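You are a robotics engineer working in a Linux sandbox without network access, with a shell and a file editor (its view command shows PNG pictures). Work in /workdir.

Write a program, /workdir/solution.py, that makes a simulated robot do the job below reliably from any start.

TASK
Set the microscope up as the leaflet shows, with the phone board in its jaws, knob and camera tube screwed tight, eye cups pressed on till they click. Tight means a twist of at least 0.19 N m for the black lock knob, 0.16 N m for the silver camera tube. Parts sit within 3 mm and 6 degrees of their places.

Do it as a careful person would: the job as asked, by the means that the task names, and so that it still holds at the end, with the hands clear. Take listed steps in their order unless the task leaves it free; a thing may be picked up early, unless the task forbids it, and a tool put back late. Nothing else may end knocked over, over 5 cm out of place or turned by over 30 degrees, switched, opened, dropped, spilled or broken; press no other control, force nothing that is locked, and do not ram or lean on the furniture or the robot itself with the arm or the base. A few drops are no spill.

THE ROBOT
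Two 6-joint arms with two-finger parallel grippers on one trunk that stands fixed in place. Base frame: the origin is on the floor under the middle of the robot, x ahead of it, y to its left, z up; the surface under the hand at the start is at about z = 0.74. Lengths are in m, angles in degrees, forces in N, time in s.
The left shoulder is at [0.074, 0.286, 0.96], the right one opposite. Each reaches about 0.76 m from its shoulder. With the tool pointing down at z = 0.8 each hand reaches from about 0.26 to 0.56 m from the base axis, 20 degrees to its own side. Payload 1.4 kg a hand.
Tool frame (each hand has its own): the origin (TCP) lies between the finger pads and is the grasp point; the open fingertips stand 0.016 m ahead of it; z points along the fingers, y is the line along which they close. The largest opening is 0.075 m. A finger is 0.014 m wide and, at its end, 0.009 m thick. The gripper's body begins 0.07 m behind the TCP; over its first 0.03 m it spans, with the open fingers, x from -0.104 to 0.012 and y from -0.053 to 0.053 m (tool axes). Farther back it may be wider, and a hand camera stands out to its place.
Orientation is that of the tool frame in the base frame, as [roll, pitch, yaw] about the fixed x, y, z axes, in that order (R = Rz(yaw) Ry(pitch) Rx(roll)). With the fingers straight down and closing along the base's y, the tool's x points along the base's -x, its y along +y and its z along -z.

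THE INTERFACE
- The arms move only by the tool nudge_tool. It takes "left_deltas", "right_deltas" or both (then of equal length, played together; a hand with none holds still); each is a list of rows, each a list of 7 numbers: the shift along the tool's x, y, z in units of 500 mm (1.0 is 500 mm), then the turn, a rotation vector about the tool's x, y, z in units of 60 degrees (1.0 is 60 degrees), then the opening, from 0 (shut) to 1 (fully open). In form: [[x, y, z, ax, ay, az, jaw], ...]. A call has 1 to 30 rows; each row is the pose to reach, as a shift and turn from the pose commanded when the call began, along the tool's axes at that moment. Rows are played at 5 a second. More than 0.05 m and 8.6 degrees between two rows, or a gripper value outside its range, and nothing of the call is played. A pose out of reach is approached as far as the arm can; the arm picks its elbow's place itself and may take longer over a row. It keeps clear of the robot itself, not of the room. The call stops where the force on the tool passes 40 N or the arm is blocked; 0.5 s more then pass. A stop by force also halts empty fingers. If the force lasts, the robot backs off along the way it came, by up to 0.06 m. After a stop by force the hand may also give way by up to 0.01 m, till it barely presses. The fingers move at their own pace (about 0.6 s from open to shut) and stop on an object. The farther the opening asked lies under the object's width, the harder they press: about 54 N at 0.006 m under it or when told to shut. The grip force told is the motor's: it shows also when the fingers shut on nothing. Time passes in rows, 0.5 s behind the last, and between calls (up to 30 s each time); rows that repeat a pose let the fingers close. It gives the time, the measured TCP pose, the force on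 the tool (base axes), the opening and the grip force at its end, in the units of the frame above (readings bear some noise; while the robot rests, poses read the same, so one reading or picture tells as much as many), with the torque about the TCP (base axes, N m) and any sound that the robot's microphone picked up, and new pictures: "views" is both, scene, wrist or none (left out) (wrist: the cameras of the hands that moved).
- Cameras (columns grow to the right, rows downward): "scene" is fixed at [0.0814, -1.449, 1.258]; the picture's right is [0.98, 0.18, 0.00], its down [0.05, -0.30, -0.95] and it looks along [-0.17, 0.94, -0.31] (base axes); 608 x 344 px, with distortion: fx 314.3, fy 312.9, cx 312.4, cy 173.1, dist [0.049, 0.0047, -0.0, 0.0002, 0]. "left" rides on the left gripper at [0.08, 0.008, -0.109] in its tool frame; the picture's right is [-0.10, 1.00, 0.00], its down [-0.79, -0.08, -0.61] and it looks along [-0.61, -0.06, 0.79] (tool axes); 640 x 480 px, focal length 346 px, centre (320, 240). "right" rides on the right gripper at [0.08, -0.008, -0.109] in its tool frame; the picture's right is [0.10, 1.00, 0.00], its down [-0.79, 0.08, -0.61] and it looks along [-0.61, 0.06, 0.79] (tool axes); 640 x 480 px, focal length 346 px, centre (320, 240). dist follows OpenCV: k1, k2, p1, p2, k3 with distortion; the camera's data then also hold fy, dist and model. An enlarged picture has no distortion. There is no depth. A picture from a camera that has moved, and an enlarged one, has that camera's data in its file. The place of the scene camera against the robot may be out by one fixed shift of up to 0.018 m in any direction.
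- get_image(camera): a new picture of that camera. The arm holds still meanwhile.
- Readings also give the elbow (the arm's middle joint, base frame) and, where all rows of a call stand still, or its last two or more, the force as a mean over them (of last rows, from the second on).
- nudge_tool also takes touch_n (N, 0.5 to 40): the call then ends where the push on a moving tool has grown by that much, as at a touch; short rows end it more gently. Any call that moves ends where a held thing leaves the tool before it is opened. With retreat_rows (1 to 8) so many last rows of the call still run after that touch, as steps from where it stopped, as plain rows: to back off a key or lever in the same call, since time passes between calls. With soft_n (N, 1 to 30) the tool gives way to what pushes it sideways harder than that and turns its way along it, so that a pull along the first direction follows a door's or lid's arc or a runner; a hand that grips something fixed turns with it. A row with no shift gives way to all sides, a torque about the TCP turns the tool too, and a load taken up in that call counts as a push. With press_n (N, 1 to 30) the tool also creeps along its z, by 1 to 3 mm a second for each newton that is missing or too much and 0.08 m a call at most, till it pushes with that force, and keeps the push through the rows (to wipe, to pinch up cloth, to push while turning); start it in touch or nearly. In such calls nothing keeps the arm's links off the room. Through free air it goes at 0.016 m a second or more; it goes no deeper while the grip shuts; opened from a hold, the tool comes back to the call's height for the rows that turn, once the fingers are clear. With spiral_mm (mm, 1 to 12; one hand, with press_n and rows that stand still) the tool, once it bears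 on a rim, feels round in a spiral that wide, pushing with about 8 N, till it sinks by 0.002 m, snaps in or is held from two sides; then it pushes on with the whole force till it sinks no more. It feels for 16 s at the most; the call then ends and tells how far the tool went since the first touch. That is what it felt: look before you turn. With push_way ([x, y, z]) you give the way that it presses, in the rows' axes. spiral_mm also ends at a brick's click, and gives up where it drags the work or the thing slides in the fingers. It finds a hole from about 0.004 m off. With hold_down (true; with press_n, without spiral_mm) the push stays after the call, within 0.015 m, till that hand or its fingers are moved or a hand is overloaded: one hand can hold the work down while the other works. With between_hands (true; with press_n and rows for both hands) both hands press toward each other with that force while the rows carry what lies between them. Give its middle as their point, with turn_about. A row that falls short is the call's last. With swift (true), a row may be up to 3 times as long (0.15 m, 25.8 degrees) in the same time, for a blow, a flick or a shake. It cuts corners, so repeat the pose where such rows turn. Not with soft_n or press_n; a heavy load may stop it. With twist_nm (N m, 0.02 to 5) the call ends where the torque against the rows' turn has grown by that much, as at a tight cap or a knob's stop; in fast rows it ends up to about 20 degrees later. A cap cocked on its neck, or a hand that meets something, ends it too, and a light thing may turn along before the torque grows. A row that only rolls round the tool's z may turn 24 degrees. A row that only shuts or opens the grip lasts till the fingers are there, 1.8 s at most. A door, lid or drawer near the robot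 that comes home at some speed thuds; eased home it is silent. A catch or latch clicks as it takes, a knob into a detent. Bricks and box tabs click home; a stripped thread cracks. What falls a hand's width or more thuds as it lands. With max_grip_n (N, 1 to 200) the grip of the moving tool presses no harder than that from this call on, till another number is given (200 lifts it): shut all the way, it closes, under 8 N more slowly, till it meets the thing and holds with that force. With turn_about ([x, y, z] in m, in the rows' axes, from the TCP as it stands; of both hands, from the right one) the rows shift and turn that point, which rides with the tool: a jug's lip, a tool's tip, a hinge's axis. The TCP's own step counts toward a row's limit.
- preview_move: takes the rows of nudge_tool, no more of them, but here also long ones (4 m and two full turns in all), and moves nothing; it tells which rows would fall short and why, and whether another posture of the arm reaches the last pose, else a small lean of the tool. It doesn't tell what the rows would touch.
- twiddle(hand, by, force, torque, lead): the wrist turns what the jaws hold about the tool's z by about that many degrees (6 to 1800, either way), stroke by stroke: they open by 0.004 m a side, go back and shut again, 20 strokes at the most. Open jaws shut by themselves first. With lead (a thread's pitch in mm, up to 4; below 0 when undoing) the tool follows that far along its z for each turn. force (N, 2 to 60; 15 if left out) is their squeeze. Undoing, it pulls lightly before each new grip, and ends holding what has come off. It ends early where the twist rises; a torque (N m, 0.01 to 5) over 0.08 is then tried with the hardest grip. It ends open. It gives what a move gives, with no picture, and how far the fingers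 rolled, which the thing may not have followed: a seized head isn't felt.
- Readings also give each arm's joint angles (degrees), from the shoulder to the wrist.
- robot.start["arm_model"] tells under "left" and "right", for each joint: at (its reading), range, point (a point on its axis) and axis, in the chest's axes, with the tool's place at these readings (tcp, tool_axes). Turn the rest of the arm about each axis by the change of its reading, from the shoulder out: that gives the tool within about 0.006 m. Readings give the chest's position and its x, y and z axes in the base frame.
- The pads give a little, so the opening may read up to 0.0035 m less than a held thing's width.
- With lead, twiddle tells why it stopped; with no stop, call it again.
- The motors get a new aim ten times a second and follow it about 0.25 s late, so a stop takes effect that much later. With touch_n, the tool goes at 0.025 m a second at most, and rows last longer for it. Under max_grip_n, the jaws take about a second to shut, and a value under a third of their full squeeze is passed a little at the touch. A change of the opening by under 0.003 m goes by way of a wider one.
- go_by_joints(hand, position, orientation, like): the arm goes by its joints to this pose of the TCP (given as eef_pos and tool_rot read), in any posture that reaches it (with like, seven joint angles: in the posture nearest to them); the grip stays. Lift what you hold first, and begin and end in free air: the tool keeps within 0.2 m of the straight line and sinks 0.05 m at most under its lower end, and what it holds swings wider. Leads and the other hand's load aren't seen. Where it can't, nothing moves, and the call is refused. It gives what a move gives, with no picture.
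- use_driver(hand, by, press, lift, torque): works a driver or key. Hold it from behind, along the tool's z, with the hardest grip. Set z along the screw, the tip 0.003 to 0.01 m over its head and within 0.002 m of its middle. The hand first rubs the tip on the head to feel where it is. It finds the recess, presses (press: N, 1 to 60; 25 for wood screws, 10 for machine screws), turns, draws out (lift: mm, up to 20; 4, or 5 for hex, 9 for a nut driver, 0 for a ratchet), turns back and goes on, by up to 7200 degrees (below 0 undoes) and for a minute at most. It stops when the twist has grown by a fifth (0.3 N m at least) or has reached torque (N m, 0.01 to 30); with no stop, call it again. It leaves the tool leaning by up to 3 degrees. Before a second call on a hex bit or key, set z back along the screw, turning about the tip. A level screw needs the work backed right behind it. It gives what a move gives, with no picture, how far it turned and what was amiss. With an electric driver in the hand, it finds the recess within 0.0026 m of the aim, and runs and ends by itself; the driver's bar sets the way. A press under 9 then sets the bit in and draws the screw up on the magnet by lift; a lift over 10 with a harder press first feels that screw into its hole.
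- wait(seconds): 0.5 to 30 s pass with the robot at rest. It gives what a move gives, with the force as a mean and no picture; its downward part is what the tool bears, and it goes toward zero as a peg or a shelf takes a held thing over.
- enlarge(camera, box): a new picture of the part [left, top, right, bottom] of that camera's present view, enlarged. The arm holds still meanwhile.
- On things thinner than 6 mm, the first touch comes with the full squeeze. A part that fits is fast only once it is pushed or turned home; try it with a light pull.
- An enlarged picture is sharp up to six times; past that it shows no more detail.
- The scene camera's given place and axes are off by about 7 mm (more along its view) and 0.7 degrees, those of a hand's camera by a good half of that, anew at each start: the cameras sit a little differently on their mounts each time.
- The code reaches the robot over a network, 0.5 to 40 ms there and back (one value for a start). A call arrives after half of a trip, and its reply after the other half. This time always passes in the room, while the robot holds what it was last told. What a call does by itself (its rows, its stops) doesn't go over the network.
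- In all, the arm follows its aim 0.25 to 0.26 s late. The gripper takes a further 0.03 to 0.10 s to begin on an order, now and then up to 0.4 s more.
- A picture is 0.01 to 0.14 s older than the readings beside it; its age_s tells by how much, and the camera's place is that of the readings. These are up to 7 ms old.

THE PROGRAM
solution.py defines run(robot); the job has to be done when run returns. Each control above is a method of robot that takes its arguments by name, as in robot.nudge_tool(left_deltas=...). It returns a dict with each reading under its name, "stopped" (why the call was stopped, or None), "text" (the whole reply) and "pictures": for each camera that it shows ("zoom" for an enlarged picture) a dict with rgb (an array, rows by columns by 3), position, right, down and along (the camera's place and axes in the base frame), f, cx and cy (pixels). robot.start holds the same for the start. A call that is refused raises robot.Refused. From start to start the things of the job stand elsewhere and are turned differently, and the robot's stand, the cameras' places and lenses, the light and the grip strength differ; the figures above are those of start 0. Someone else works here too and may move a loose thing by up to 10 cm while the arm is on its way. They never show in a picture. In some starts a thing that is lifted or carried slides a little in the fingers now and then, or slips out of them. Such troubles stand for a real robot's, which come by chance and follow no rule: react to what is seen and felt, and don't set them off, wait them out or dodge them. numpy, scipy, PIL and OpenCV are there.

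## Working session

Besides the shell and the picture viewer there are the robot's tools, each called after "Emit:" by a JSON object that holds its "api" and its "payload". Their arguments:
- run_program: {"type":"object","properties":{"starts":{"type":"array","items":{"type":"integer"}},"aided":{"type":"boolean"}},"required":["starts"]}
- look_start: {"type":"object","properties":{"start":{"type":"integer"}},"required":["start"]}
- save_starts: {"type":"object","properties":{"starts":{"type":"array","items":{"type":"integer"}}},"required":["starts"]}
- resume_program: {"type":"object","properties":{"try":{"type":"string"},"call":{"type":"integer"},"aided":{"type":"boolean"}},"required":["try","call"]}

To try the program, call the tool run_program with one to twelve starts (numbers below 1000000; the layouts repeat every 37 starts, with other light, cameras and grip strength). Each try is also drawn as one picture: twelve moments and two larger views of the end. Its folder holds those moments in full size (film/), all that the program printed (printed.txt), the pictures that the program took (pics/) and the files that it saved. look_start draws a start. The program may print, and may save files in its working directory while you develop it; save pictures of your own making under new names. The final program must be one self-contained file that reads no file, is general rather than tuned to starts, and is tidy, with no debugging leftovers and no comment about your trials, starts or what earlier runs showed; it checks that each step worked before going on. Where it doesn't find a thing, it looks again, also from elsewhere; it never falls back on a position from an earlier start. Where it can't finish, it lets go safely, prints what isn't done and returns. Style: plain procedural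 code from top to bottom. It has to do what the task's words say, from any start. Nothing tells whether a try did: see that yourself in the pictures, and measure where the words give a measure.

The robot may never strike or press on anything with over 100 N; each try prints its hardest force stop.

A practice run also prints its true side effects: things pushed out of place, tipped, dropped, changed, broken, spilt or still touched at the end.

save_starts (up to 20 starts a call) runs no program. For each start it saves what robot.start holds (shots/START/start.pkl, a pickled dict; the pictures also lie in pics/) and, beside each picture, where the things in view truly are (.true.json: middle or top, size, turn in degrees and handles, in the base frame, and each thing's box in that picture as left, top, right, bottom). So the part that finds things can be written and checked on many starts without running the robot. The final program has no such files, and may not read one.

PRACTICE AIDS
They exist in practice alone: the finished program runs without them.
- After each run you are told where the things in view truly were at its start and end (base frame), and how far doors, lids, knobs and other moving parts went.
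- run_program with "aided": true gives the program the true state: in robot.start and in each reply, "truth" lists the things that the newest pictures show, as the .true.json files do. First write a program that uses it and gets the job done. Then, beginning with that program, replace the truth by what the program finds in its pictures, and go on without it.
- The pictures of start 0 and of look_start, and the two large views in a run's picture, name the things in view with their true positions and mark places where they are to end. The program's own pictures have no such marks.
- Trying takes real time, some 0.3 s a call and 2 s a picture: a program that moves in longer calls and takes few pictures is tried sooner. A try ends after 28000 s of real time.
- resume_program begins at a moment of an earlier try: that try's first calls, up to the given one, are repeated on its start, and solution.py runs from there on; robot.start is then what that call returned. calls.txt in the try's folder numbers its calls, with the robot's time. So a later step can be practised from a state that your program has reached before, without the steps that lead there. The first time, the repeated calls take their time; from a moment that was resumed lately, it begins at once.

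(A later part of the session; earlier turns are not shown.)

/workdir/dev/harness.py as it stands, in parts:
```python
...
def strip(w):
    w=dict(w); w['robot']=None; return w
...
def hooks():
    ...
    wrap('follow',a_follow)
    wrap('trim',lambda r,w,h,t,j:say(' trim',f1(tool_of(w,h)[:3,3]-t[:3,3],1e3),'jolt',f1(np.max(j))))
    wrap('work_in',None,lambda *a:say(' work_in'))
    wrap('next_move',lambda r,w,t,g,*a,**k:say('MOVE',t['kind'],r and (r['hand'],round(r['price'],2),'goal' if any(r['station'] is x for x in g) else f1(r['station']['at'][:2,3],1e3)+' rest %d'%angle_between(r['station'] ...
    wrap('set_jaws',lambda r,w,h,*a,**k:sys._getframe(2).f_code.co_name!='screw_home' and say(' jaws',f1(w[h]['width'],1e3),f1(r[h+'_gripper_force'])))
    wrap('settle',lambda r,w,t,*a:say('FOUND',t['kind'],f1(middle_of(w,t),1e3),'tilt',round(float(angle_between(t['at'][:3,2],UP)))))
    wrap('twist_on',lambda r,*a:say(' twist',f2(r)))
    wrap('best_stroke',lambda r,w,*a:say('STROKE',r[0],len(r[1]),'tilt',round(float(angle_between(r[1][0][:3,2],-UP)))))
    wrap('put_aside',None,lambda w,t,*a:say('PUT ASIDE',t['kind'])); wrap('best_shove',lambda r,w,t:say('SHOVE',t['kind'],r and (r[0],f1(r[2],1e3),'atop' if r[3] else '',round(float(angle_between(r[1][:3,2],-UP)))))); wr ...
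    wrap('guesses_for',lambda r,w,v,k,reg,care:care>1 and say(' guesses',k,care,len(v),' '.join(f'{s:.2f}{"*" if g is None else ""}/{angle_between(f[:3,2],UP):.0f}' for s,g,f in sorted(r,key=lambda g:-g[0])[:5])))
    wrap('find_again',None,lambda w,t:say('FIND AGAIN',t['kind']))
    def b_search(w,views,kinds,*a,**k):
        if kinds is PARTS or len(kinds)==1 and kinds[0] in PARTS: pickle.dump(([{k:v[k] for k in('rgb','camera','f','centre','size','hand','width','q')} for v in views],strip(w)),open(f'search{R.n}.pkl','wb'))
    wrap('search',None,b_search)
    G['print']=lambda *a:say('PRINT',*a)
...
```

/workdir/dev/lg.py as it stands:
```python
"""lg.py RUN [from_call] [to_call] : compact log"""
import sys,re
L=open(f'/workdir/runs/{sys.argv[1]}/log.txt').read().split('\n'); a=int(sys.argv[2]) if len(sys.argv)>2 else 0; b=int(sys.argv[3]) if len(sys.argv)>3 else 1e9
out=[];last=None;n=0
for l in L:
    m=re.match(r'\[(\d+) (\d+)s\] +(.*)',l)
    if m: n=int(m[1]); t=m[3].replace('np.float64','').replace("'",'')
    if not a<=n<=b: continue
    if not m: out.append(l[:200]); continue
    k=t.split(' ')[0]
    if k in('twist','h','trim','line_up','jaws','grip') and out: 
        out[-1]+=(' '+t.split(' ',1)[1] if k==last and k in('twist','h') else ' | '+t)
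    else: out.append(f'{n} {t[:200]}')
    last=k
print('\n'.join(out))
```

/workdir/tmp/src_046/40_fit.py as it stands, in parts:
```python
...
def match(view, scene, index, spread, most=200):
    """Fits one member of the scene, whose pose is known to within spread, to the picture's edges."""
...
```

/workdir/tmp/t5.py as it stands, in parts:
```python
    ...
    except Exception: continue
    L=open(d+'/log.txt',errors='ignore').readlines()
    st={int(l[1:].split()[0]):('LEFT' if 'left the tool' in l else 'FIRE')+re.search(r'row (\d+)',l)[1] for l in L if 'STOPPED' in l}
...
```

Emit:
{"api": "run_program", "payload": {"starts": [20,21,22,23,24,25,26,27,28,29,30,31], "aided": false}}

```text
start 20: the program ran to its end; ended at 1944 s after 742 calls; force stops 0; side effects: none; picture: runs/046_start20/film.png
truly, at the start (base frame, m): microscope base middle [0.356, -0.145, 0.773], turned -92.0 degrees; white stage plate middle [0.285, -0.309, 0.745], turned 156.0 degrees; brown board jaw middle [0.29, 0.337, 0.753], turned -43.0 degrees; spot lamp middle [0.533, 0.234, 0.749], turned 81.0 degrees; spot lamp middle [0.534, 0.026, 0.749], turned 122.0 degrees; green phone board middle [0.327, -0.548, 0.754], turned -71.0 degrees; square column middle [0.306, 0.27, 0.817], turned -31.0 degrees; black spacer sleeve middle [0.509, -0.168, 0.764], turned 87.0 degrees; blue focus arm middle [0.547, -0.479, 0.765], turned 62.0 degrees; binocular body middle [0.375, -0.432, 0.802], turned -95.0 degrees; eyepiece middle [0.319, -0.008, 0.766], turned 134.0 degrees; eyepiece middle [0.564, 0.124, 0.766], turned -141.0 degrees; red eyepiece camera middle [0.517, -0.069, 0.768], turned -133.0 degrees; black lock knob middle [0.452, -0.328, 0.749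], turned -19.0 degrees; rubber eye cup middle [0.376, 0.333, 0.747], turned -8.0 degrees; rubber eye cup middle [0.453, 0.363, 0.747], turned -53.0 degrees
truly, at the end (base frame, m): microscope base middle [0.356, -0.145, 0.773], turned -92.0 degrees; white stage plate middle [0.323, -0.144, 0.765], turned -92.0 degrees; brown board jaw middle [0.321, -0.183, 0.774], turned -93.0 degrees; spot lamp middle [0.372, -0.218, 0.801], turned -92.0 degrees; green phone board middle [0.323, -0.143, 0.781], turned -92.0 degrees; black spacer sleeve middle [0.427, -0.148, 0.83], turned 87.0 degrees; blue focus arm middle [0.367, -0.145, 0.878], turned -92.0 degrees; binocular body middle [0.32, -0.142, 0.89], turned -94.0 degrees; eyepiece middle [0.276, -0.169, 0.949], turned 74.0 degrees; eyepiece middle [0.28, -0.109, 0.949], turned 97.0 degrees; red eyepiece camera middle [0.34, -0.144, 0.959], turned -86.0 degrees; black lock knob middle [0.426, -0.148, 0.914], turned 36.0 degrees; rubber eye cup middle [0.268, -0.109, 0.973], turned -8.0 degrees; rubber eye cup middle [0.264, -0.168, 0.973], turned 170.0 degrees; silver camera tube middle [0.341, -0.144, 0.936], turned 59.0 degrees; return label middle [0.421, 0.535, 0.815], turned -90.0 degrees
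truly, parts that move: red mailer right inner wall turns from 90 (shut) to 0 (open) degrees: 0 at the start, 0 to 0 on the way, 0 at the end; red mailer front wall turns from 90 (shut) to 0 (open) degrees: 0 at the start, 0 to 0 on the way, 0 at the end

start 21: the program ran to its end; ended at 2166 s after 813 calls; force stops 0; side effects: none; picture: runs/046_start21/film.png
truly, at the start (base frame, m): microscope base middle [0.446, -0.135, 0.773], turned -98.0 degrees; white stage plate middle [0.511, -0.325, 0.745], turned 150.0 degrees; brown board jaw middle [0.54, 0.316, 0.75], turned 60.0 degrees; spot lamp middle [0.708, 0.309, 0.749], turned -150.0 degrees; brown board jaw middle [0.612, 0.294, 0.753], turned -41.0 degrees; spot lamp middle [0.655, -0.143, 0.749], turned 44.0 degrees; green phone board middle [0.353, -0.441, 0.754], turned -74.0 degrees; square column middle [0.381, 0.015, 0.817], turned -151.0 degrees; black spacer sleeve middle [0.397, -0.35, 0.764], turned -31.0 degrees; blue focus arm middle [0.772, -0.44, 0.765], turned 45.0 degrees; binocular body middle [0.651, -0.266, 0.802], turned -177.0 degrees; eyepiece middle [0.379, 0.338, 0.766], turned 75.0 degrees; eyepiece middle [0.624, -0.004, 0.766], turned 59.0 degrees; red eyepiece camera middle [0.652, 0.205, 0.768], turned 0.0 degrees; black lock knob middle [0.432, -0.433, 0.749], turned -27.0 degrees; rubber eye cup middle [0.57, 0.413, 0.747], turned -171.0 degrees
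truly, at the end (base frame, m): microscope base middle [0.446, -0.135, 0.773], turned -98.0 degrees; white stage plate middle [0.412, -0.131, 0.765], turned -98.0 degrees; brown board jaw middle [0.408, -0.17, 0.774], turned -98.0 degrees; spot lamp middle [0.475, -0.067, 0.801], turned -98.0 degrees; brown board jaw middle [0.418, -0.092, 0.774], turned 83.0 degrees; spot lamp middle [0.456, -0.209, 0.801], turned -98.0 degrees; black spacer sleeve middle [0.517, -0.145, 0.83], turned -98.0 degrees; blue focus arm middle [0.457, -0.137, 0.878], turned -98.0 degrees; binocular body middle [0.411, -0.13, 0.89], turned -98.0 degrees; eyepiece middle [0.373, -0.095, 0.949], turned 179.0 degrees; eyepiece middle [0.365, -0.154, 0.949], turned -49.0 degrees; red eyepiece camera middle [0.431, -0.133, 0.959], turned -47.0 degrees; black lock knob middle [0.516, -0.145, 0.914], turned 58.0 degrees; rubber eye cup middle [0.361, -0.093, 0.973], turned -41.0 degrees; rubber eye cup middle [0.353, -0.153, 0.973], turned -13.0 degrees; silver camera tube middle [0.431, -0.133, 0.936], turned 96.0 degrees
truly, parts that move: red mailer right inner wall turns from 90 (shut) to 0 (open) degrees: 0 at the start, 0 to 0 on the way, 0 at the end; red mailer right front ear turns from 90 (shut) to 0 (open) degrees: -0 at the start, -0 to -0 on the way, -0 at the end

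start 22: the program ran to its end; ended at 1932 s after 723 calls; force stops 0; side effects: none; picture: runs/046_start22/film.png
truly, at the start (base frame, m): microscope base middle [0.465, -0.214, 0.773], turned -92.0 degrees; white stage plate middle [0.356, -0.426, 0.745], turned -95.0 degrees; brown board jaw middle [0.376, 0.225, 0.75], turned -74.0 degrees; spot lamp middle [0.678, -0.116, 0.749], turned -153.0 degrees; brown board jaw middle [0.443, -0.076, 0.753], turned -76.0 degrees; spot lamp middle [0.659, 0.053, 0.749], turned 41.0 degrees; green phone board middle [0.379, -0.578, 0.754], turned -106.0 degrees; square column middle [0.565, -0.072, 0.817], turned 20.0 degrees; black spacer sleeve middle [0.631, -0.203, 0.764], turned -14.0 degrees; blue focus arm middle [0.653, -0.575, 0.765], turned -93.0 degrees; binocular body middle [0.506, -0.427, 0.802], turned 130.0 degrees; eyepiece middle [0.62, -0.137, 0.766], turned -118.0 degrees; eyepiece middle [0.339, -0.069, 0.766], turned -50.0 degrees; red eyepiece camera middle [0.551, 0.27, 0.768], turned 118.0 degrees; black lock knob middle [0.675, -0.387, 0.749], turned 69.0 degrees; rubber eye cup middle [0.397, 0.258, 0.747], turned -70.0 degrees
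truly, at the end (base frame, m): microscope base middle [0.465, -0.214, 0.773], turned -92.0 degrees; white stage plate middle [0.431, -0.213, 0.765], turned 88.0 degrees; brown board jaw middle [0.432, -0.174, 0.774], turned 88.0 degrees; spot lamp middle [0.486, -0.142, 0.801], turned -92.0 degrees; brown board jaw middle [0.43, -0.252, 0.774], turned -91.0 degrees; spot lamp middle [0.482, -0.286, 0.801], turned -92.0 degrees; green phone board middle [0.431, -0.214, 0.781], turned -91.0 degrees; black spacer sleeve middle [0.536, -0.216, 0.83], turned -92.0 degrees; blue focus arm middle [0.475, -0.214, 0.878], turned -92.0 degrees; binocular body middle [0.429, -0.212, 0.89], turned -93.0 degrees; eyepiece middle [0.388, -0.18, 0.949], turned 12.0 degrees; eyepiece middle [0.385, -0.239, 0.949], turned 48.0 degrees; red eyepiece camera middle [0.449, -0.213, 0.959], turned 97.0 degrees; black lock knob middle [0.535, -0.216, 0.914], turned 117.0 degrees; rubber eye cup middle [0.376, -0.179, 0.973], turned -114.0 degrees; rubber eye cup middle [0.373, -0.239, 0.973], turned -6.0 degrees
truly, parts that move: red mailer right front ear turns from 90 (shut) to 0 (open) degrees: -0 at the start, -0 to -0 on the way, -0 at the end

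start 23: the program ran to its end; ended at 1841 s after 673 calls; force stops 0; side effects: none; picture: runs/046_start23/film.png
truly, at the start (base frame, m): microscope base middle [0.4, -0.029, 0.773], turned -90.0 degrees; white stage plate middle [0.435, -0.263, 0.745], turned 73.0 degrees; brown board jaw middle [0.583, 0.256, 0.753], turned 125.0 degrees; spot lamp middle [0.511, 0.369, 0.749], turned 114.0 degrees; brown board jaw middle [0.263, 0.294, 0.75], turned -92.0 degrees; spot lamp middle [0.34, 0.5, 0.749], turned 149.0 degrees; green phone board middle [0.304, -0.256, 0.754], turned -109.0 degrees; square column middle [0.625, 0.007, 0.817], turned -132.0 degrees; black spacer sleeve middle [0.585, -0.23, 0.764], turned 135.0 degrees; blue focus arm middle [0.443, -0.445, 0.765], turned -89.0 degrees; binocular body middle [0.574, -0.122, 0.802], turned -4.0 degrees; eyepiece middle [0.514, 0.469, 0.766], turned -73.0 degrees; eyepiece middle [0.428, 0.369, 0.766], turned -151.0 degrees; red eyepiece camera middle [0.358, 0.403, 0.768], turned -134.0 degrees; black lock knob middle [0.61, -0.311, 0.749], turned 53.0 degrees; rubber eye cup middle [0.662, 0.216, 0.747], turned -87.0 degrees
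truly, at the end (base frame, m): microscope base middle [0.4, -0.029, 0.773], turned -90.0 degrees; white stage plate middle [0.367, -0.029, 0.765], turned 89.0 degrees; brown board jaw middle [0.367, 0.01, 0.774], turned 90.0 degrees; spot lamp middle [0.42, 0.042, 0.801], turned -90.0 degrees; brown board jaw middle [0.366, -0.068, 0.774], turned -91.0 degrees; spot lamp middle [0.419, -0.102, 0.801], turned -90.0 degrees; green phone board middle [0.366, -0.029, 0.781], turned -91.0 degrees; black spacer sleeve middle [0.471, -0.03, 0.83], turned 89.0 degrees; blue focus arm middle [0.411, -0.03, 0.878], turned -90.0 degrees; binocular body middle [0.365, -0.029, 0.89], turned -92.0 degrees; eyepiece middle [0.323, 0.003, 0.949], turned 30.0 degrees; eyepiece middle [0.321, -0.057, 0.949], turned -32.0 degrees; red eyepiece camera middle [0.384, -0.03, 0.959], turned -138.0 degrees; black lock knob middle [0.47, -0.03, 0.914], turned 87.0 degrees; rubber eye cup middle [0.311, 0.003, 0.973], turned 137.0 degrees; rubber eye cup middle [0.309, -0.057, 0.973], turned -121.0 degrees

start 24: the program ran to its end; ended at 1824 s after 687 calls; force stops 0; side effects: none; picture: runs/046_start24/film.png
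truly, at the start (base frame, m): microscope base middle [0.326, -0.226, 0.773], turned -89.0 degrees; white stage plate middle [0.27, -0.41, 0.745], turned -78.0 degrees; brown board jaw middle [0.241, 0.163, 0.757], turned 90.0 degrees; spot lamp middle [0.556, 0.161, 0.749], turned 6.0 degrees; brown board jaw middle [0.465, 0.217, 0.759], turned -121.0 degrees; spot lamp middle [0.467, -0.082, 0.749], turned -61.0 degrees; green phone board middle [0.253, -0.556, 0.754], turned -100.0 degrees; square column middle [0.526, -0.141, 0.817], turned 15.0 degrees; black spacer sleeve middle [0.51, -0.242, 0.764], turned -19.0 degrees; blue focus arm middle [0.438, -0.585, 0.765], turned 93.0 degrees; binocular body middle [0.374, -0.424, 0.802], turned -5.0 degrees; eyepiece middle [0.581, -0.128, 0.766], turned 129.0 degrees; eyepiece middle [0.328, -0.083, 0.766], turned 126.0 degrees; red eyepiece camera middle [0.574, 0.035, 0.768], turned 24.0 degrees; black lock knob middle [0.538, -0.404, 0.749], turned -91.0 degrees; rubber eye cup middle [0.366, 0.25, 0.747], turned -160.0 degrees
truly, at the end (base frame, m): microscope base middle [0.326, -0.226, 0.773], turned -89.0 degrees; white stage plate middle [0.293, -0.227, 0.765], turned -89.0 degrees; brown board jaw middle [0.293, -0.266, 0.774], turned -89.0 degrees; spot lamp middle [0.344, -0.154, 0.801], turned -89.0 degrees; brown board jaw middle [0.292, -0.188, 0.774], turned 91.0 degrees; spot lamp middle [0.347, -0.297, 0.801], turned -89.0 degrees; green phone board middle [0.292, -0.226, 0.781], turned -89.0 degrees; black spacer sleeve middle [0.397, -0.224, 0.83], turned -89.0 degrees; blue focus arm middle [0.337, -0.225, 0.878], turned -89.0 degrees; binocular body middle [0.29, -0.226, 0.89],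 turned -90.0 degrees; red eyepiece camera middle [0.31, -0.226, 0.959], turned -25.0 degrees; black lock knob middle [0.396, -0.224, 0.914], turned -61.0 degrees; rubber eye cup middle [0.235, -0.255, 0.973], turned 62.0 degrees; silver camera tube middle [0.311, -0.226, 0.936], turned -157.0 degrees; board stand middle [0.253, -0.556, 0.746], turned -100.0 degrees; label feeder middle [0.466, 0.485, 0.777], turned -90.0 degrees

start 25: the program ran to its end; ended at 1920 s after 704 calls; force stops 0; side effects: none; picture: runs/046_start25/film.png
truly, at the start (base frame, m): microscope base middle [0.335, -0.081, 0.773], turned -90.0 degrees; white stage plate middle [0.213, -0.273, 0.745], turned -99.0 degrees; brown board jaw middle [0.286, 0.407, 0.753], turned -74.0 degrees; spot lamp middle [0.445, 0.161, 0.749], turned 58.0 degrees; brown board jaw middle [0.203, 0.03, 0.75], turned 121.0 degrees; spot lamp middle [0.435, 0.078, 0.749], turned 2.0 degrees; green phone board middle [0.24, -0.431, 0.754], turned -113.0 degrees; square column middle [0.454, 0.216, 0.817], turned 110.0 degrees; black spacer sleeve middle [0.454, -0.274, 0.764], turned -111.0 degrees; blue focus arm middle [0.42, -0.473, 0.765], turned -94.0 degrees; binocular body middle [0.335, -0.24, 0.802], turned 88.0 degrees; eyepiece middle [0.421, 0.344, 0.766], turned 177.0 degrees; eyepiece middle [0.503, -0.036, 0.766], turned 165.0 degrees; red eyepiece camera middle [0.283, 0.302, 0.768], turned 67.0 degrees; black lock knob middle [0.507, -0.173, 0.749], turned 44.0 degrees; rubber eye cup middle [0.511, 0.084, 0.747], turned 143.0 degrees
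truly, at the end (base frame, m): microscope base middle [0.335, -0.081, 0.773], turned -90.0 degrees; white stage plate middle [0.302, -0.082, 0.765], turned 90.0 degrees; brown board jaw middle [0.302, -0.042, 0.774], turned 90.0 degrees; spot lamp middle [0.355, -0.153, 0.801], turned -90.0 degrees; brown board jaw middle [0.302, -0.121, 0.774], turned -90.0 degrees; spot lamp middle [0.354, -0.01, 0.801], turned -90.0 degrees; green phone board middle [0.302, -0.081, 0.781], turned -90.0 degrees; black spacer sleeve middle [0.406, -0.081, 0.83], turned 90.0 degrees; blue focus arm middle [0.346, -0.081, 0.878], turned -90.0 degrees; binocular body middle [0.299, -0.081, 0.89], turned -91.0 degrees; eyepiece middle [0.256, -0.11, 0.948], turned 27.0 degrees; eyepiece middle [0.257, -0.05, 0.949], turned -151.0 degrees; red eyepiece camera middle [0.319, -0.081, 0.959], turned -71.0 degrees; black lock knob middle [0.405, -0.081, 0.914], turned 73.0 degrees; rubber eye cup middle [0.244, -0.11, 0.973], turned -162.0 degrees; rubber eye cup middle [0.245, -0.05, 0.973], turned -104.0 degrees

start 26: the program ran to its end; ended at 1621 s after 622 calls; force stops 0; side effects: none; picture: runs/046_start26/film.png
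truly, at the start (base frame, m): microscope base middle [0.353, -0.1, 0.773], turned -90.0 degrees; white stage plate middle [0.274, -0.305, 0.745], turned 67.0 degrees; spot lamp middle [0.354, 0.377, 0.749], turned -169.0 degrees; brown board jaw middle [0.552, 0.357, 0.753], turned -115.0 degrees; spot lamp middle [0.295, 0.041, 0.749], turned -23.0 degrees; green phone board middle [0.314, -0.462, 0.754], turned -85.0 degrees; square column middle [0.545, -0.001, 0.817], turned 108.0 degrees; black spacer sleeve middle [0.538, -0.241, 0.764], turned 145.0 degrees; blue focus arm middle [0.46, -0.421, 0.765], turned -175.0 degrees; binocular body middle [0.415, -0.267, 0.802], turned 87.0 degrees; eyepiece middle [0.311, 0.459, 0.766], turned -113.0 degrees; eyepiece middle [0.534, 0.055, 0.766], turned 5.0 degrees; red eyepiece camera middle [0.23, 0.071, 0.768], turned 171.0 degrees; black lock knob middle [0.642, -0.443, 0.749], turned 113.0 degrees; rubber eye cup middle [0.607, 0.159, 0.747], turned 38.0 degrees; rubber eye cup middle [0.602, 0.334, 0.747], turned 178.0 degrees
truly, at the end (base frame, m): microscope base middle [0.354, -0.1, 0.773], turned -90.0 degrees; white stage plate middle [0.32, -0.1, 0.765], turned 90.0 degrees; brown board jaw middle [0.319, -0.06, 0.774], turned 90.0 degrees; spot lamp middle [0.373, -0.172, 0.801], turned -90.0 degrees; brown board jaw middle [0.32, -0.139, 0.774], turned -90.0 degrees; green phone board middle [0.319, -0.099, 0.781], turned -89.0 degrees; black spacer sleeve middle [0.425, -0.1, 0.83], turned -90.0 degrees; blue focus arm middle [0.364, -0.1, 0.878], turned -90.0 degrees; binocular body middle [0.318, -0.099, 0.89], turned -91.0 degrees; eyepiece middle [0.274, -0.128, 0.948], turned 73.0 degrees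; eyepiece middle [0.276, -0.068, 0.949], turned -100.0 degrees; red eyepiece camera middle [0.338, -0.1, 0.959], turned 109.0 degrees; black lock knob middle [0.424, -0.1, 0.914], turned 155.0 degrees; rubber eye cup middle [0.264, -0.068, 0.973], turned -85.0 degrees; rubber eye cup middle [0.262, -0.128, 0.973], turned -47.0 degrees; silver camera tube middle [0.338, -0.1, 0.936], turned 66.0 degrees

start 27: the program ran to its end; ended at 1544 s after 589 calls; force stops 0; side effects: none; picture: runs/046_start27/film.png
truly, at the start (base frame, m): microscope base middle [0.293, -0.018, 0.773], turned -97.0 degrees; white stage plate middle [0.212, -0.219, 0.745], turned -105.0 degrees; brown board jaw middle [0.256, 0.136, 0.753], turned 121.0 degrees; spot lamp middle [0.287, 0.423, 0.749], turned -21.0 degrees; brown board jaw middle [0.358, 0.462, 0.753], turned 91.0 degrees; spot lamp middle [0.507, 0.177, 0.749], turned -48.0 degrees; green phone board middle [0.29, -0.387, 0.754], turned -128.0 degrees; square column middle [0.531, 0.313, 0.817], turned 68.0 degrees; black spacer sleeve middle [0.536, -0.25, 0.764], turned 65.0 degrees; blue focus arm middle [0.411, -0.348, 0.765], turned -160.0 degrees; binocular body middle [0.483, -0.039, 0.802], turned -11.0 degrees; eyepiece middle [0.464, 0.108, 0.766], turned 147.0 degrees; eyepiece middle [0.313, 0.147, 0.766], turned 66.0 degrees; red eyepiece camera middle [0.194, 0.423, 0.768], turned 0.0 degrees; black lock knob middle [0.33, -0.216, 0.749], turned 175.0 degrees; rubber eye cup middle [0.486, 0.253, 0.747], turned -70.0 degrees
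truly, at the end (base frame, m): microscope base middle [0.293, -0.018, 0.773], turned -97.0 degrees; white stage plate middle [0.259, -0.014, 0.765], turned -97.0 degrees; brown board jaw middle [0.264, 0.025, 0.774], turned 83.0 degrees; spot lamp middle [0.321, 0.051, 0.801], turned -97.0 degrees; brown board jaw middle [0.255, -0.052, 0.774], turned -97.0 degrees; spot lamp middle [0.303, -0.092, 0.801], turned -97.0 degrees; green phone board middle [0.259, -0.013, 0.781], turned -97.0 degrees; black spacer sleeve middle [0.364, -0.027, 0.83], turned 83.0 degrees; blue focus arm middle [0.303, -0.02, 0.878], turned -97.0 degrees; binocular body middle [0.258, -0.014, 0.89], turned -98.0 degrees; eyepiece middle [0.22, 0.022, 0.949], turned 97.0 degrees; eyepiece middle [0.211, -0.038, 0.949], turned 56.0 degrees; red eyepiece camera middle [0.278, -0.017, 0.959], turned 173.0 degrees; black lock knob middle [0.363, -0.027, 0.914], turned -133.0 degrees; rubber eye cup middle [0.199, -0.036, 0.973], turned -119.0 degrees; rubber eye cup middle [0.208, 0.024, 0.973], turned -137.0 degrees

start 28: the program ran to its end; ended at 1718 s after 642 calls; force stops 0; side effects: none; picture: runs/046_start28/film.png
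truly, at the start (base frame, m): microscope base middle [0.322, -0.124, 0.773], turned 11.0 degrees; white stage plate middle [0.275, -0.361, 0.745], turned -111.0 degrees; brown board jaw middle [0.318, 0.267, 0.753], turned 90.0 degrees; spot lamp middle [0.499, -0.079, 0.749], turned -87.0 degrees; brown board jaw middle [0.473, -0.158, 0.753], turned -135.0 degrees; spot lamp middle [0.58, -0.193, 0.749], turned -32.0 degrees; green phone board middle [0.284, -0.487, 0.754], turned -108.0 degrees; square column middle [0.559, -0.005, 0.817], turned -99.0 degrees; black spacer sleeve middle [0.425, -0.423, 0.764], turned 91.0 degrees; blue focus arm middle [0.546, -0.529, 0.765], turned 91.0 degrees; binocular body middle [0.478, -0.31, 0.802], turned 82.0 degrees; eyepiece middle [0.501, -0.005, 0.766], turned -12.0 degrees; eyepiece middle [0.542, 0.086, 0.766], turned -67.0 degrees; red eyepiece camera middle [0.546, 0.29, 0.768], turned -21.0 degrees; black lock knob middle [0.424, -0.508, 0.749], turned 114.0 degrees; rubber eye cup middle [0.422, 0.339, 0.747], turned 48.0 degrees
truly, at the end (base frame, m): microscope base middle [0.322, -0.124, 0.773], turned 11.0 degrees; white stage plate middle [0.329, -0.157, 0.765], turned -169.0 degrees; brown board jaw middle [0.291, -0.164, 0.774], turned -169.0 degrees; spot lamp middle [0.39, -0.091, 0.801], turned 11.0 degrees; brown board jaw middle [0.367, -0.149, 0.774], turned 10.0 degrees; spot lamp middle [0.248, -0.118, 0.801], turned 11.0 degrees; green phone board middle [0.329, -0.156, 0.781], turned 10.0 degrees; black spacer sleeve middle [0.309, -0.054, 0.83], turned -169.0 degrees; blue focus arm middle [0.321, -0.113, 0.878], turned 11.0 degrees; binocular body middle [0.329, -0.158, 0.89],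 turned 10.0 degrees; eyepiece middle [0.365, -0.195, 0.949], turned -152.0 degrees; rubber eye cup middle [0.368, -0.207, 0.973], turned 107.0 degrees; board stand middle [0.284, -0.487, 0.746], turned -108.0 degrees; red mailer right inner wall middle [0.35, 0.673, 0.741], turned to 0.0 degrees (shut 90.0, open 0.0); red mailer right front ear middle [0.265, 0.756, 0.741], turned to -0.0 degrees (shut 90.0, open 0.0); label feeder middle [0.466, 0.535, 0.777], turned -90.0 degrees
truly, parts that move: red mailer right inner wall turns from 90 (shut) to 0 (open) degrees: 0 at the start, 0 to 0 on the way, 0 at the end; red mailer right front ear turns from 90 (shut) to 0 (open) degrees: -0 at the start, -0 to -0 on the way, -0 at the end

start 29: the program ran to its end; ended at 2671 s after 977 calls; force stops 0; side effects: ms insert was pushed out of place; ms cup1 is still touched; picture: runs/046_start29/film.png
truly, at the start (base frame, m): microscope base middle [0.319, -0.097, 0.773], turned -89.0 degrees; white stage plate middle [0.248, -0.323, 0.745], turned -75.0 degrees; brown board jaw middle [0.273, 0.307, 0.75], turned 34.0 degrees; spot lamp middle [0.549, 0.289, 0.749], turned 63.0 degrees; brown board jaw middle [0.359, 0.034, 0.75], turned -140.0 degrees; spot lamp middle [0.465, 0.322, 0.749], turned -148.0 degrees; green phone board middle [0.227, -0.457, 0.754], turned -96.0 degrees; square column middle [0.492, 0.131, 0.817], turned 20.0 degrees; black spacer sleeve middle [0.377, -0.325, 0.764], turned -144.0 degrees; blue focus arm middle [0.38, -0.48, 0.765], turned 101.0 degrees; binocular body middle [0.493, -0.112, 0.802], turned -8.0 degrees; eyepiece middle [0.377, 0.387, 0.766], turned 128.0 degrees; eyepiece middle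 [0.548, 0.203, 0.766], turned 58.0 degrees; black lock knob middle [0.401, -0.244, 0.749], turned 111.0 degrees; rubber eye cup middle [0.406, 0.325, 0.747], turned -105.0 degrees; rubber eye cup middle [0.316, 0.422, 0.747], turned -177.0 degrees
truly, at the end (base frame, m): microscope base middle [0.319, -0.097, 0.773], turned -89.0 degrees; white stage plate middle [0.285, -0.098, 0.765], turned 91.0 degrees; brown board jaw middle [0.284, -0.058, 0.774], turned 91.0 degrees; brown board jaw middle [0.286, -0.136, 0.774], turned -90.0 degrees; spot lamp middle [0.337, -0.025, 0.801], turned -89.0 degrees; green phone board middle [0.285, -0.097, 0.781], turned -88.0 degrees; black spacer sleeve middle [0.39, -0.095, 0.83], turned -89.0 degrees; blue focus arm middle [0.33, -0.096, 0.878], turned -89.0 degrees; binocular body middle [0.284, -0.097, 0.89], turned -90.0 degrees; eyepiece middle [0.241, -0.067, 0.948], turned -7.0 degrees; eyepiece middle [0.241, -0.127, 0.948], turned -137.0 degrees; red eyepiece camera middle [0.304, -0.097, 0.958], turned -77.0 degrees; black lock knob middle [0.389, -0.095, 0.914], turned -68.0 degrees; rubber eye cup middle [0.23, -0.126, 0.973], turned -152.0 degrees; rubber eye cup middle [0.228, -0.067, 0.973], turned 80.0 degrees; silver camera tube middle [0.304, -0.097, 0.935], turned 45.0 degrees
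CAPPED

start 30: the program ran to its end; ended at 1348 s after 458 calls; force stops 0; side effects: none; picture: runs/046_start30/film.png
truly, at the start (base frame, m): microscope base middle [0.285, -0.163, 0.773], turned -88.0 degrees; white stage plate middle [0.216, -0.374, 0.745], turned -106.0 degrees; brown board jaw middle [0.513, 0.087, 0.75], turned -134.0 degrees; spot lamp middle [0.449, 0.114, 0.749], turned 62.0 degrees; brown board jaw middle [0.453, -0.09, 0.753], turned -7.0 degrees; spot lamp middle [0.536, -0.211, 0.749], turned 2.0 degrees; green phone board middle [0.215, -0.5, 0.754], turned -79.0 degrees; square column middle [0.524, -0.019, 0.817], turned 82.0 degrees; black spacer sleeve middle [0.505, -0.354, 0.764], turned 112.0 degrees; blue focus arm middle [0.438, -0.549, 0.765], turned -96.0 degrees; binocular body middle [0.342, -0.339, 0.802], turned -175.0 degrees; eyepiece middle [0.533, 0.242, 0.766], turned -45.0 degrees; red eyepiece camera middle [0.536, -0.095, 0.768], turned 178.0 degrees; black lock knob middle [0.476, -0.422, 0.749], turned -88.0 degrees; rubber eye cup middle [0.508, 0.347, 0.747], turned -107.0 degrees; rubber eye cup middle [0.501, 0.127, 0.747], turned -22.0 degrees
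truly, at the end (base frame, m): microscope base middle [0.285, -0.163, 0.773], turned -88.0 degrees; white stage plate middle [0.252, -0.164, 0.765], turned 92.0 degrees; brown board jaw middle [0.253, -0.203, 0.775], turned -88.0 degrees; spot lamp middle [0.307, -0.235, 0.801], turned -88.0 degrees; brown board jaw middle [0.251, -0.125, 0.775], turned 92.0 degrees; spot lamp middle [0.302, -0.091, 0.801], turned -88.0 degrees; green phone board middle [0.252, -0.163, 0.781], turned -88.0 degrees; square column middle [0.571, -0.031, 0.752], turned 80.0 degrees; black spacer sleeve middle [0.505, -0.354, 0.764], turned 112.0 degrees; blue focus arm middle [0.438, -0.549, 0.765], turned -96.0 degrees; binocular body middle [0.342, -0.339, 0.802], turned -175.0 degrees; eyepiece middle [0.533, 0.242, 0.766], turned -45.0 degrees; red eyepiece camera middle [0.536, -0.095, 0.768], turned 178.0 degrees; black lock knob middle [0.476, -0.422, 0.749], turned -88.0 degrees; rubber eye cup middle [0.501, 0.127, 0.747], turned -22.0 degrees; silver camera tube middle [0.288, 0.049, 0.778], turned -54.0 degrees
FAILED column Trouble('no way was found to bring the column to its place')

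start 31: the program ran to its end; ended at 1627 s after 610 calls; force stops 0; side effects: none; picture: runs/046_start31/film.png
truly, at the start (base frame, m): microscope base middle [0.285, -0.203, 0.773], turned -90.0 degrees; white stage plate middle [0.292, -0.412, 0.745], turned -94.0 degrees; brown board jaw middle [0.446, -0.116, 0.753], turned -54.0 degrees; spot lamp middle [0.508, 0.248, 0.749], turned 102.0 degrees; brown board jaw middle [0.502, -0.008, 0.753], turned 180.0 degrees; spot lamp middle [0.395, -0.085, 0.749], turned 32.0 degrees; square column middle [0.318, 0.253, 0.817], turned -53.0 degrees; black spacer sleeve middle [0.432, -0.234, 0.764], turned 71.0 degrees; blue focus arm middle [0.498, -0.582, 0.765], turned -108.0 degrees; binocular body middle [0.415, -0.442, 0.802], turned -175.0 degrees; eyepiece middle [0.58, 0.177, 0.766], turned -40.0 degrees; eyepiece middle [0.5, -0.216, 0.766], turned -73.0 degrees; red eyepiece camera middle [0.58, 0.051, 0.768], turned -133.0 degrees; rubber eye cup middle [0.373, 0.316, 0.747], turned -176.0 degrees; rubber eye cup middle [0.278, 0.345, 0.747], turned 116.0 degrees; packing insert middle [0.32, 0.07, 0.75], turned -90.0 degrees
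truly, at the end (base frame, m): microscope base middle [0.285, -0.202, 0.773], turned -90.0 degrees; white stage plate middle [0.251, -0.203, 0.765], turned 90.0 degrees; brown board jaw middle [0.252, -0.163, 0.774], turned 90.0 degrees; brown board jaw middle [0.251, -0.242, 0.774], turned -91.0 degrees; spot lamp middle [0.305, -0.131, 0.801], turned -90.0 degrees; black spacer sleeve middle [0.357, -0.203, 0.83], turned -90.0 degrees; blue focus arm middle [0.296, -0.202, 0.878], turned -90.0 degrees; binocular body middle [0.25, -0.201, 0.89], turned -91.0 degrees; eyepiece middle [0.207, -0.17, 0.949], turned 68.0 degrees; red eyepiece camera middle [0.269, -0.202, 0.959], turned 175.0 degrees; black lock knob middle [0.355, -0.203, 0.914], turned 42.0 degrees; rubber eye cup middle [0.195, -0.17, 0.973], turned -115.0 degrees; rubber eye cup middle [0.194, -0.23, 0.973], turned 47.0 degrees; silver camera tube middle [0.27, -0.202, 0.936], turned 108.0 degrees; return label middle [0.371, 0.485, 0.815], turned -90.0 degrees; red mailer right inner wall middle [0.3, 0.623, 0.741], turned to 0.0 degrees (shut 90.0, open 0.0)
truly, parts that move: red mailer right inner wall turns from 90 (shut) to 0 (open) degrees: 0 at the start, 0 to 0 on the way, 0 at the end
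```

```bash
cd /workdir; cat > dev/sum.py <<'EOF'
"""sum.py BATCH : one line per run"""
import sys,glob,re
from collections import Counter
for d in sorted(glob.glob(f'/workdir/runs/{sys.argv[1]}_start*'),key=lambda d:int(d.split('start')[-1])):
    L=open(d+'/log.txt',errors='replace').read().split('\n'); tw=None; tws=[]; steps=[]; ev=Counter(); last=0
    for l in L:
        m=re.match(r'\[(\d+) (\d+)s\] +(.*)',l)
        if not m: continue
        n,t=int(m[1]),m[3]
        if t.startswith('twist'): tw=t.split()[1]
        if t.startswith('STATE'):
            steps.append(n-last); last=n
            if t.endswith(('knob','tube')): tws.append(tw)
        if t.startswith('PRINT'): ev[t.replace('PRINT Trying again: ','').replace('the ','').strip('.')]+=1
        for k in('SHOVE','SHORT','FAILED','PUT ASIDE','RELEASE','REFUSED','SWAP True','CAPPED','FAR'):
            if t.startswith(k): ev[k]+=1
        if t.startswith('STOPPED'): ev['stop:'+t.split('): ')[-1][4:14]]+=1
        if t.startswith('SOUND'): ev[t[15:-2]]+=1
    print(d.split('start')[-1],steps,tws,'; '.join(f'{k}{"×%d"%v if v>1 else ""}' for k,v in ev.items()))
EOF
python dev/sum.py 046
```

```text
20 [95, 28, 120, 32, 115, 16, 17, 17, 104, 16, 71, 19, 38, 50] ['0.58', '0.48'] PUT ASIDE; jaw did not go in; stop:torque gre×2; snap×2
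21 [91, 17, 112, 26, 160, 17, 17, 65, 104, 31, 80, 20, 34, 35] ['0.54', '0.44'] SHOVE×2; PUT ASIDE×2; stop:held thing; arm left fingers; stop:torque gre×2; snap×2
22 [83, 38, 52, 20, 139, 15, 16, 39, 106, 30, 74, 20, 34, 53] ['0.80', '0.44'] PUT ASIDE×2; SHOVE; stop:held thing; thud; eyepiece left fingers; stop:torque gre×2; arm found no free way; snap×2
23 [77, 16, 84, 22, 79, 36, 18, 20, 114, 45, 69, 18, 32, 39] ['0.49', '0.41'] SHOVE; PUT ASIDE; fingers did not close on body as they should×2; stop:torque gre×3; snap×2
24 [101, 16, 57, 16, 84, 15, 15, 17, 101, 17, 80, 16, 31, 118] ['0.48', '0.44'] stop:torque gre×2; snap×2; cup is not where it was×4
25 [83, 51, 98, 18, 94, 15, 19, 16, 102, 30, 80, 19, 41, 34] ['0.53', '0.44'] SHOVE; SHORT; stop:held thing; plate left fingers; stop:torque gre×2; snap×2
26 [77, 16, 37, 33, 104, 21, 17, 15, 106, 31, 73, 16, 38, 34] ['0.57', '0.47'] stop:torque gre×2; snap×2
27 [77, 34, 51, 19, 89, 15, 17, 15, 108, 16, 61, 16, 32, 35] ['0.65', '0.48'] SHOVE; stop:torque gre; FAR; snap×2
28 [79, 18, 42, 18, 100, 21, 18, 29, 102, 16, 69, 23, 37, 67] ['0.53', '0.64'] stop:torque gre×2; snap×2
29 [77, 29, 157, 34, 133, 72, 19, 16, 101, 18, 78, 35, 41] ['0.44', '0.50'] fingers did not close on jaw as they should; SHOVE; lamp is not where it was×2; tray is not where it was; PUT ASIDE×2; FAR×46; arm found no free way×6; stop:torque gre×2; SHORT×2; fingers did not get round camera×2; cup is not where it was; snap; cup did not go in; CAPPED
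30 [83, 34, 68, 51, 129, 91] [] SHOVE×6; fingers did not get round jaw; PUT ASIDE; column is not where it was; SHORT; FAR; no way was found to bring column to its place×3; FAILED
31 [93, 19, 34, 16, 55, 18, 21, 18, 103, 18, 74, 20, 52, 66] ['0.55', '0.72'] stop:torque gre; snap×2
```

```bash
cd /workdir; python dev/lg.py 046_start30 | cut -c1-220 | grep -a -v "^[0-9]* look $" | awk '/STATE s4/{f=1} f' | head -70
```

```text
365 STATE s4 after lamp
365 MOVE sleeve (right, (1.43), 499.8 -355.0 rest 0, tilt, 22, 6.3 42.9 100.0 29.7 111.5 -104.1)
365 MOVE body (right, (0.43), 336.9 -342.4 rest 0, tilt, 0, -18.6 18.8 123.9 36.6 90.3 69.1)
365 MOVE tube (right, (0.54), 278.9 46.9 rest 0, tilt, 0, 51.7 44.7 86.9 47.0 89.0 70.0)
365 MOVE camera (right, (0.45), 528.5 -94.9 rest 0, tilt, 15, 23.4 60.2 57.6 45.9 89.0 2.0)
365 MOVE column (right, (0.84), 515.1 -18.4 rest 0, tilt, 23, 33.1 59.1 43.0 59.2 104.2 42.3)
367 look column 0.36/2.1 [-3.8 2.0 -1.3 | 0.2 0.7 -2.0]
367 PRINT Trying again: the column is not where it was.
367 FIND AGAIN column
373 guesses column 3 3 0.34*/87 0.33*/89 0.27/90 0.25/90 0.25/90
379 guesses column 3 3  | grip None | grip (0.72, slid, 0.3) | grip (0.79, slid, 0.1) | grip (0.80, slid, 0.4) | grip (0.80, slid, 0.2)
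415 guesses column 2 16 0.36/90 0.29/91 0.23/92 0.14/90 0.12/90
415 FOUND column 533.7 -25.7 752.0 tilt 90
421 guesses column 3 3 0.37/92 0.35*/91 0.34/89 0.31*/83 0.31*/89
427 guesses column 3 3 0.34*/89 0.30/92 0.28/90 0.26*/98 0.24/90
436 guesses column 3 3 0.53*/97 0.51*/80 0.47/92 0.46/88 0.46/92
436 FOUND column 180.8 116.2 770.9 tilt 97
436 look column None
436 look column None
436 look column 0.71/0.5 [-2.4 -1.1 0.1 | 0.2 1.9 0.8]
436 MOVE column None
436 SWAP False
436 MOVE column None
436 SHOVE column (left, -0.0 -110.0 0.0, , 29)
437 SHORT r as the arm can: row 22 (row 22: the arm would meet the robots body; short by 0.01 m and 7.0 degrees)
437 FAR -3.1 6.6 2.5 -4.0 1.3 16.7 None
440 look column 0.91/2.3 [-2.5 6.3 1.8 | 0.5 0.4 -0.3]
441 follow 32.0 off(world) -1.2 0.9 -0.1 ang 0.3 F 0.9 0.5 2.8
443 follow 110.0 off(world) -0.2 0.4 -0.3 ang 0.2 F -2.0 2.4 1.1
444 follow 43.4 off(world) -0.6 -0.1 -0.3 ang 0.2 F 2.4 -1.6 -2.3
444 FIND AGAIN column
450 guesses column 3 3 0.41/89 0.37*/86 0.29*/90 0.29/87 0.28/88
450 FOUND column 187.4 39.8 752.0 tilt 89
450 look column 0.85/0.8 [2.4 -0.2 -2.1 | -0.3 0.3 -0.1]
450 look column None
450 look column 0.56/2.5 [-4.6 -0.3 -0.8 | -0.4 -0.4 -0.5]
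450 MOVE column None
450 SWAP False
450 MOVE column None
450 SHOVE column None
450 PRINT Trying again: no way was found to bring the column to its place.
450 MOVE column None
450 SWAP False
450 MOVE column None
450 SHOVE column None
450 PRINT Trying again: no way was found to bring the column to its place.
450 MOVE column None
450 SWAP False
450 MOVE column None
450 SHOVE column None
450 PRINT Trying again: no way was found to bring the column to its place.
450 MOVE column None
450 SWAP False
450 MOVE column None
450 SHOVE column None
450 FAILED column Trouble(no way was found to bring the column to its place)
456 STATE s5 after failed column
```

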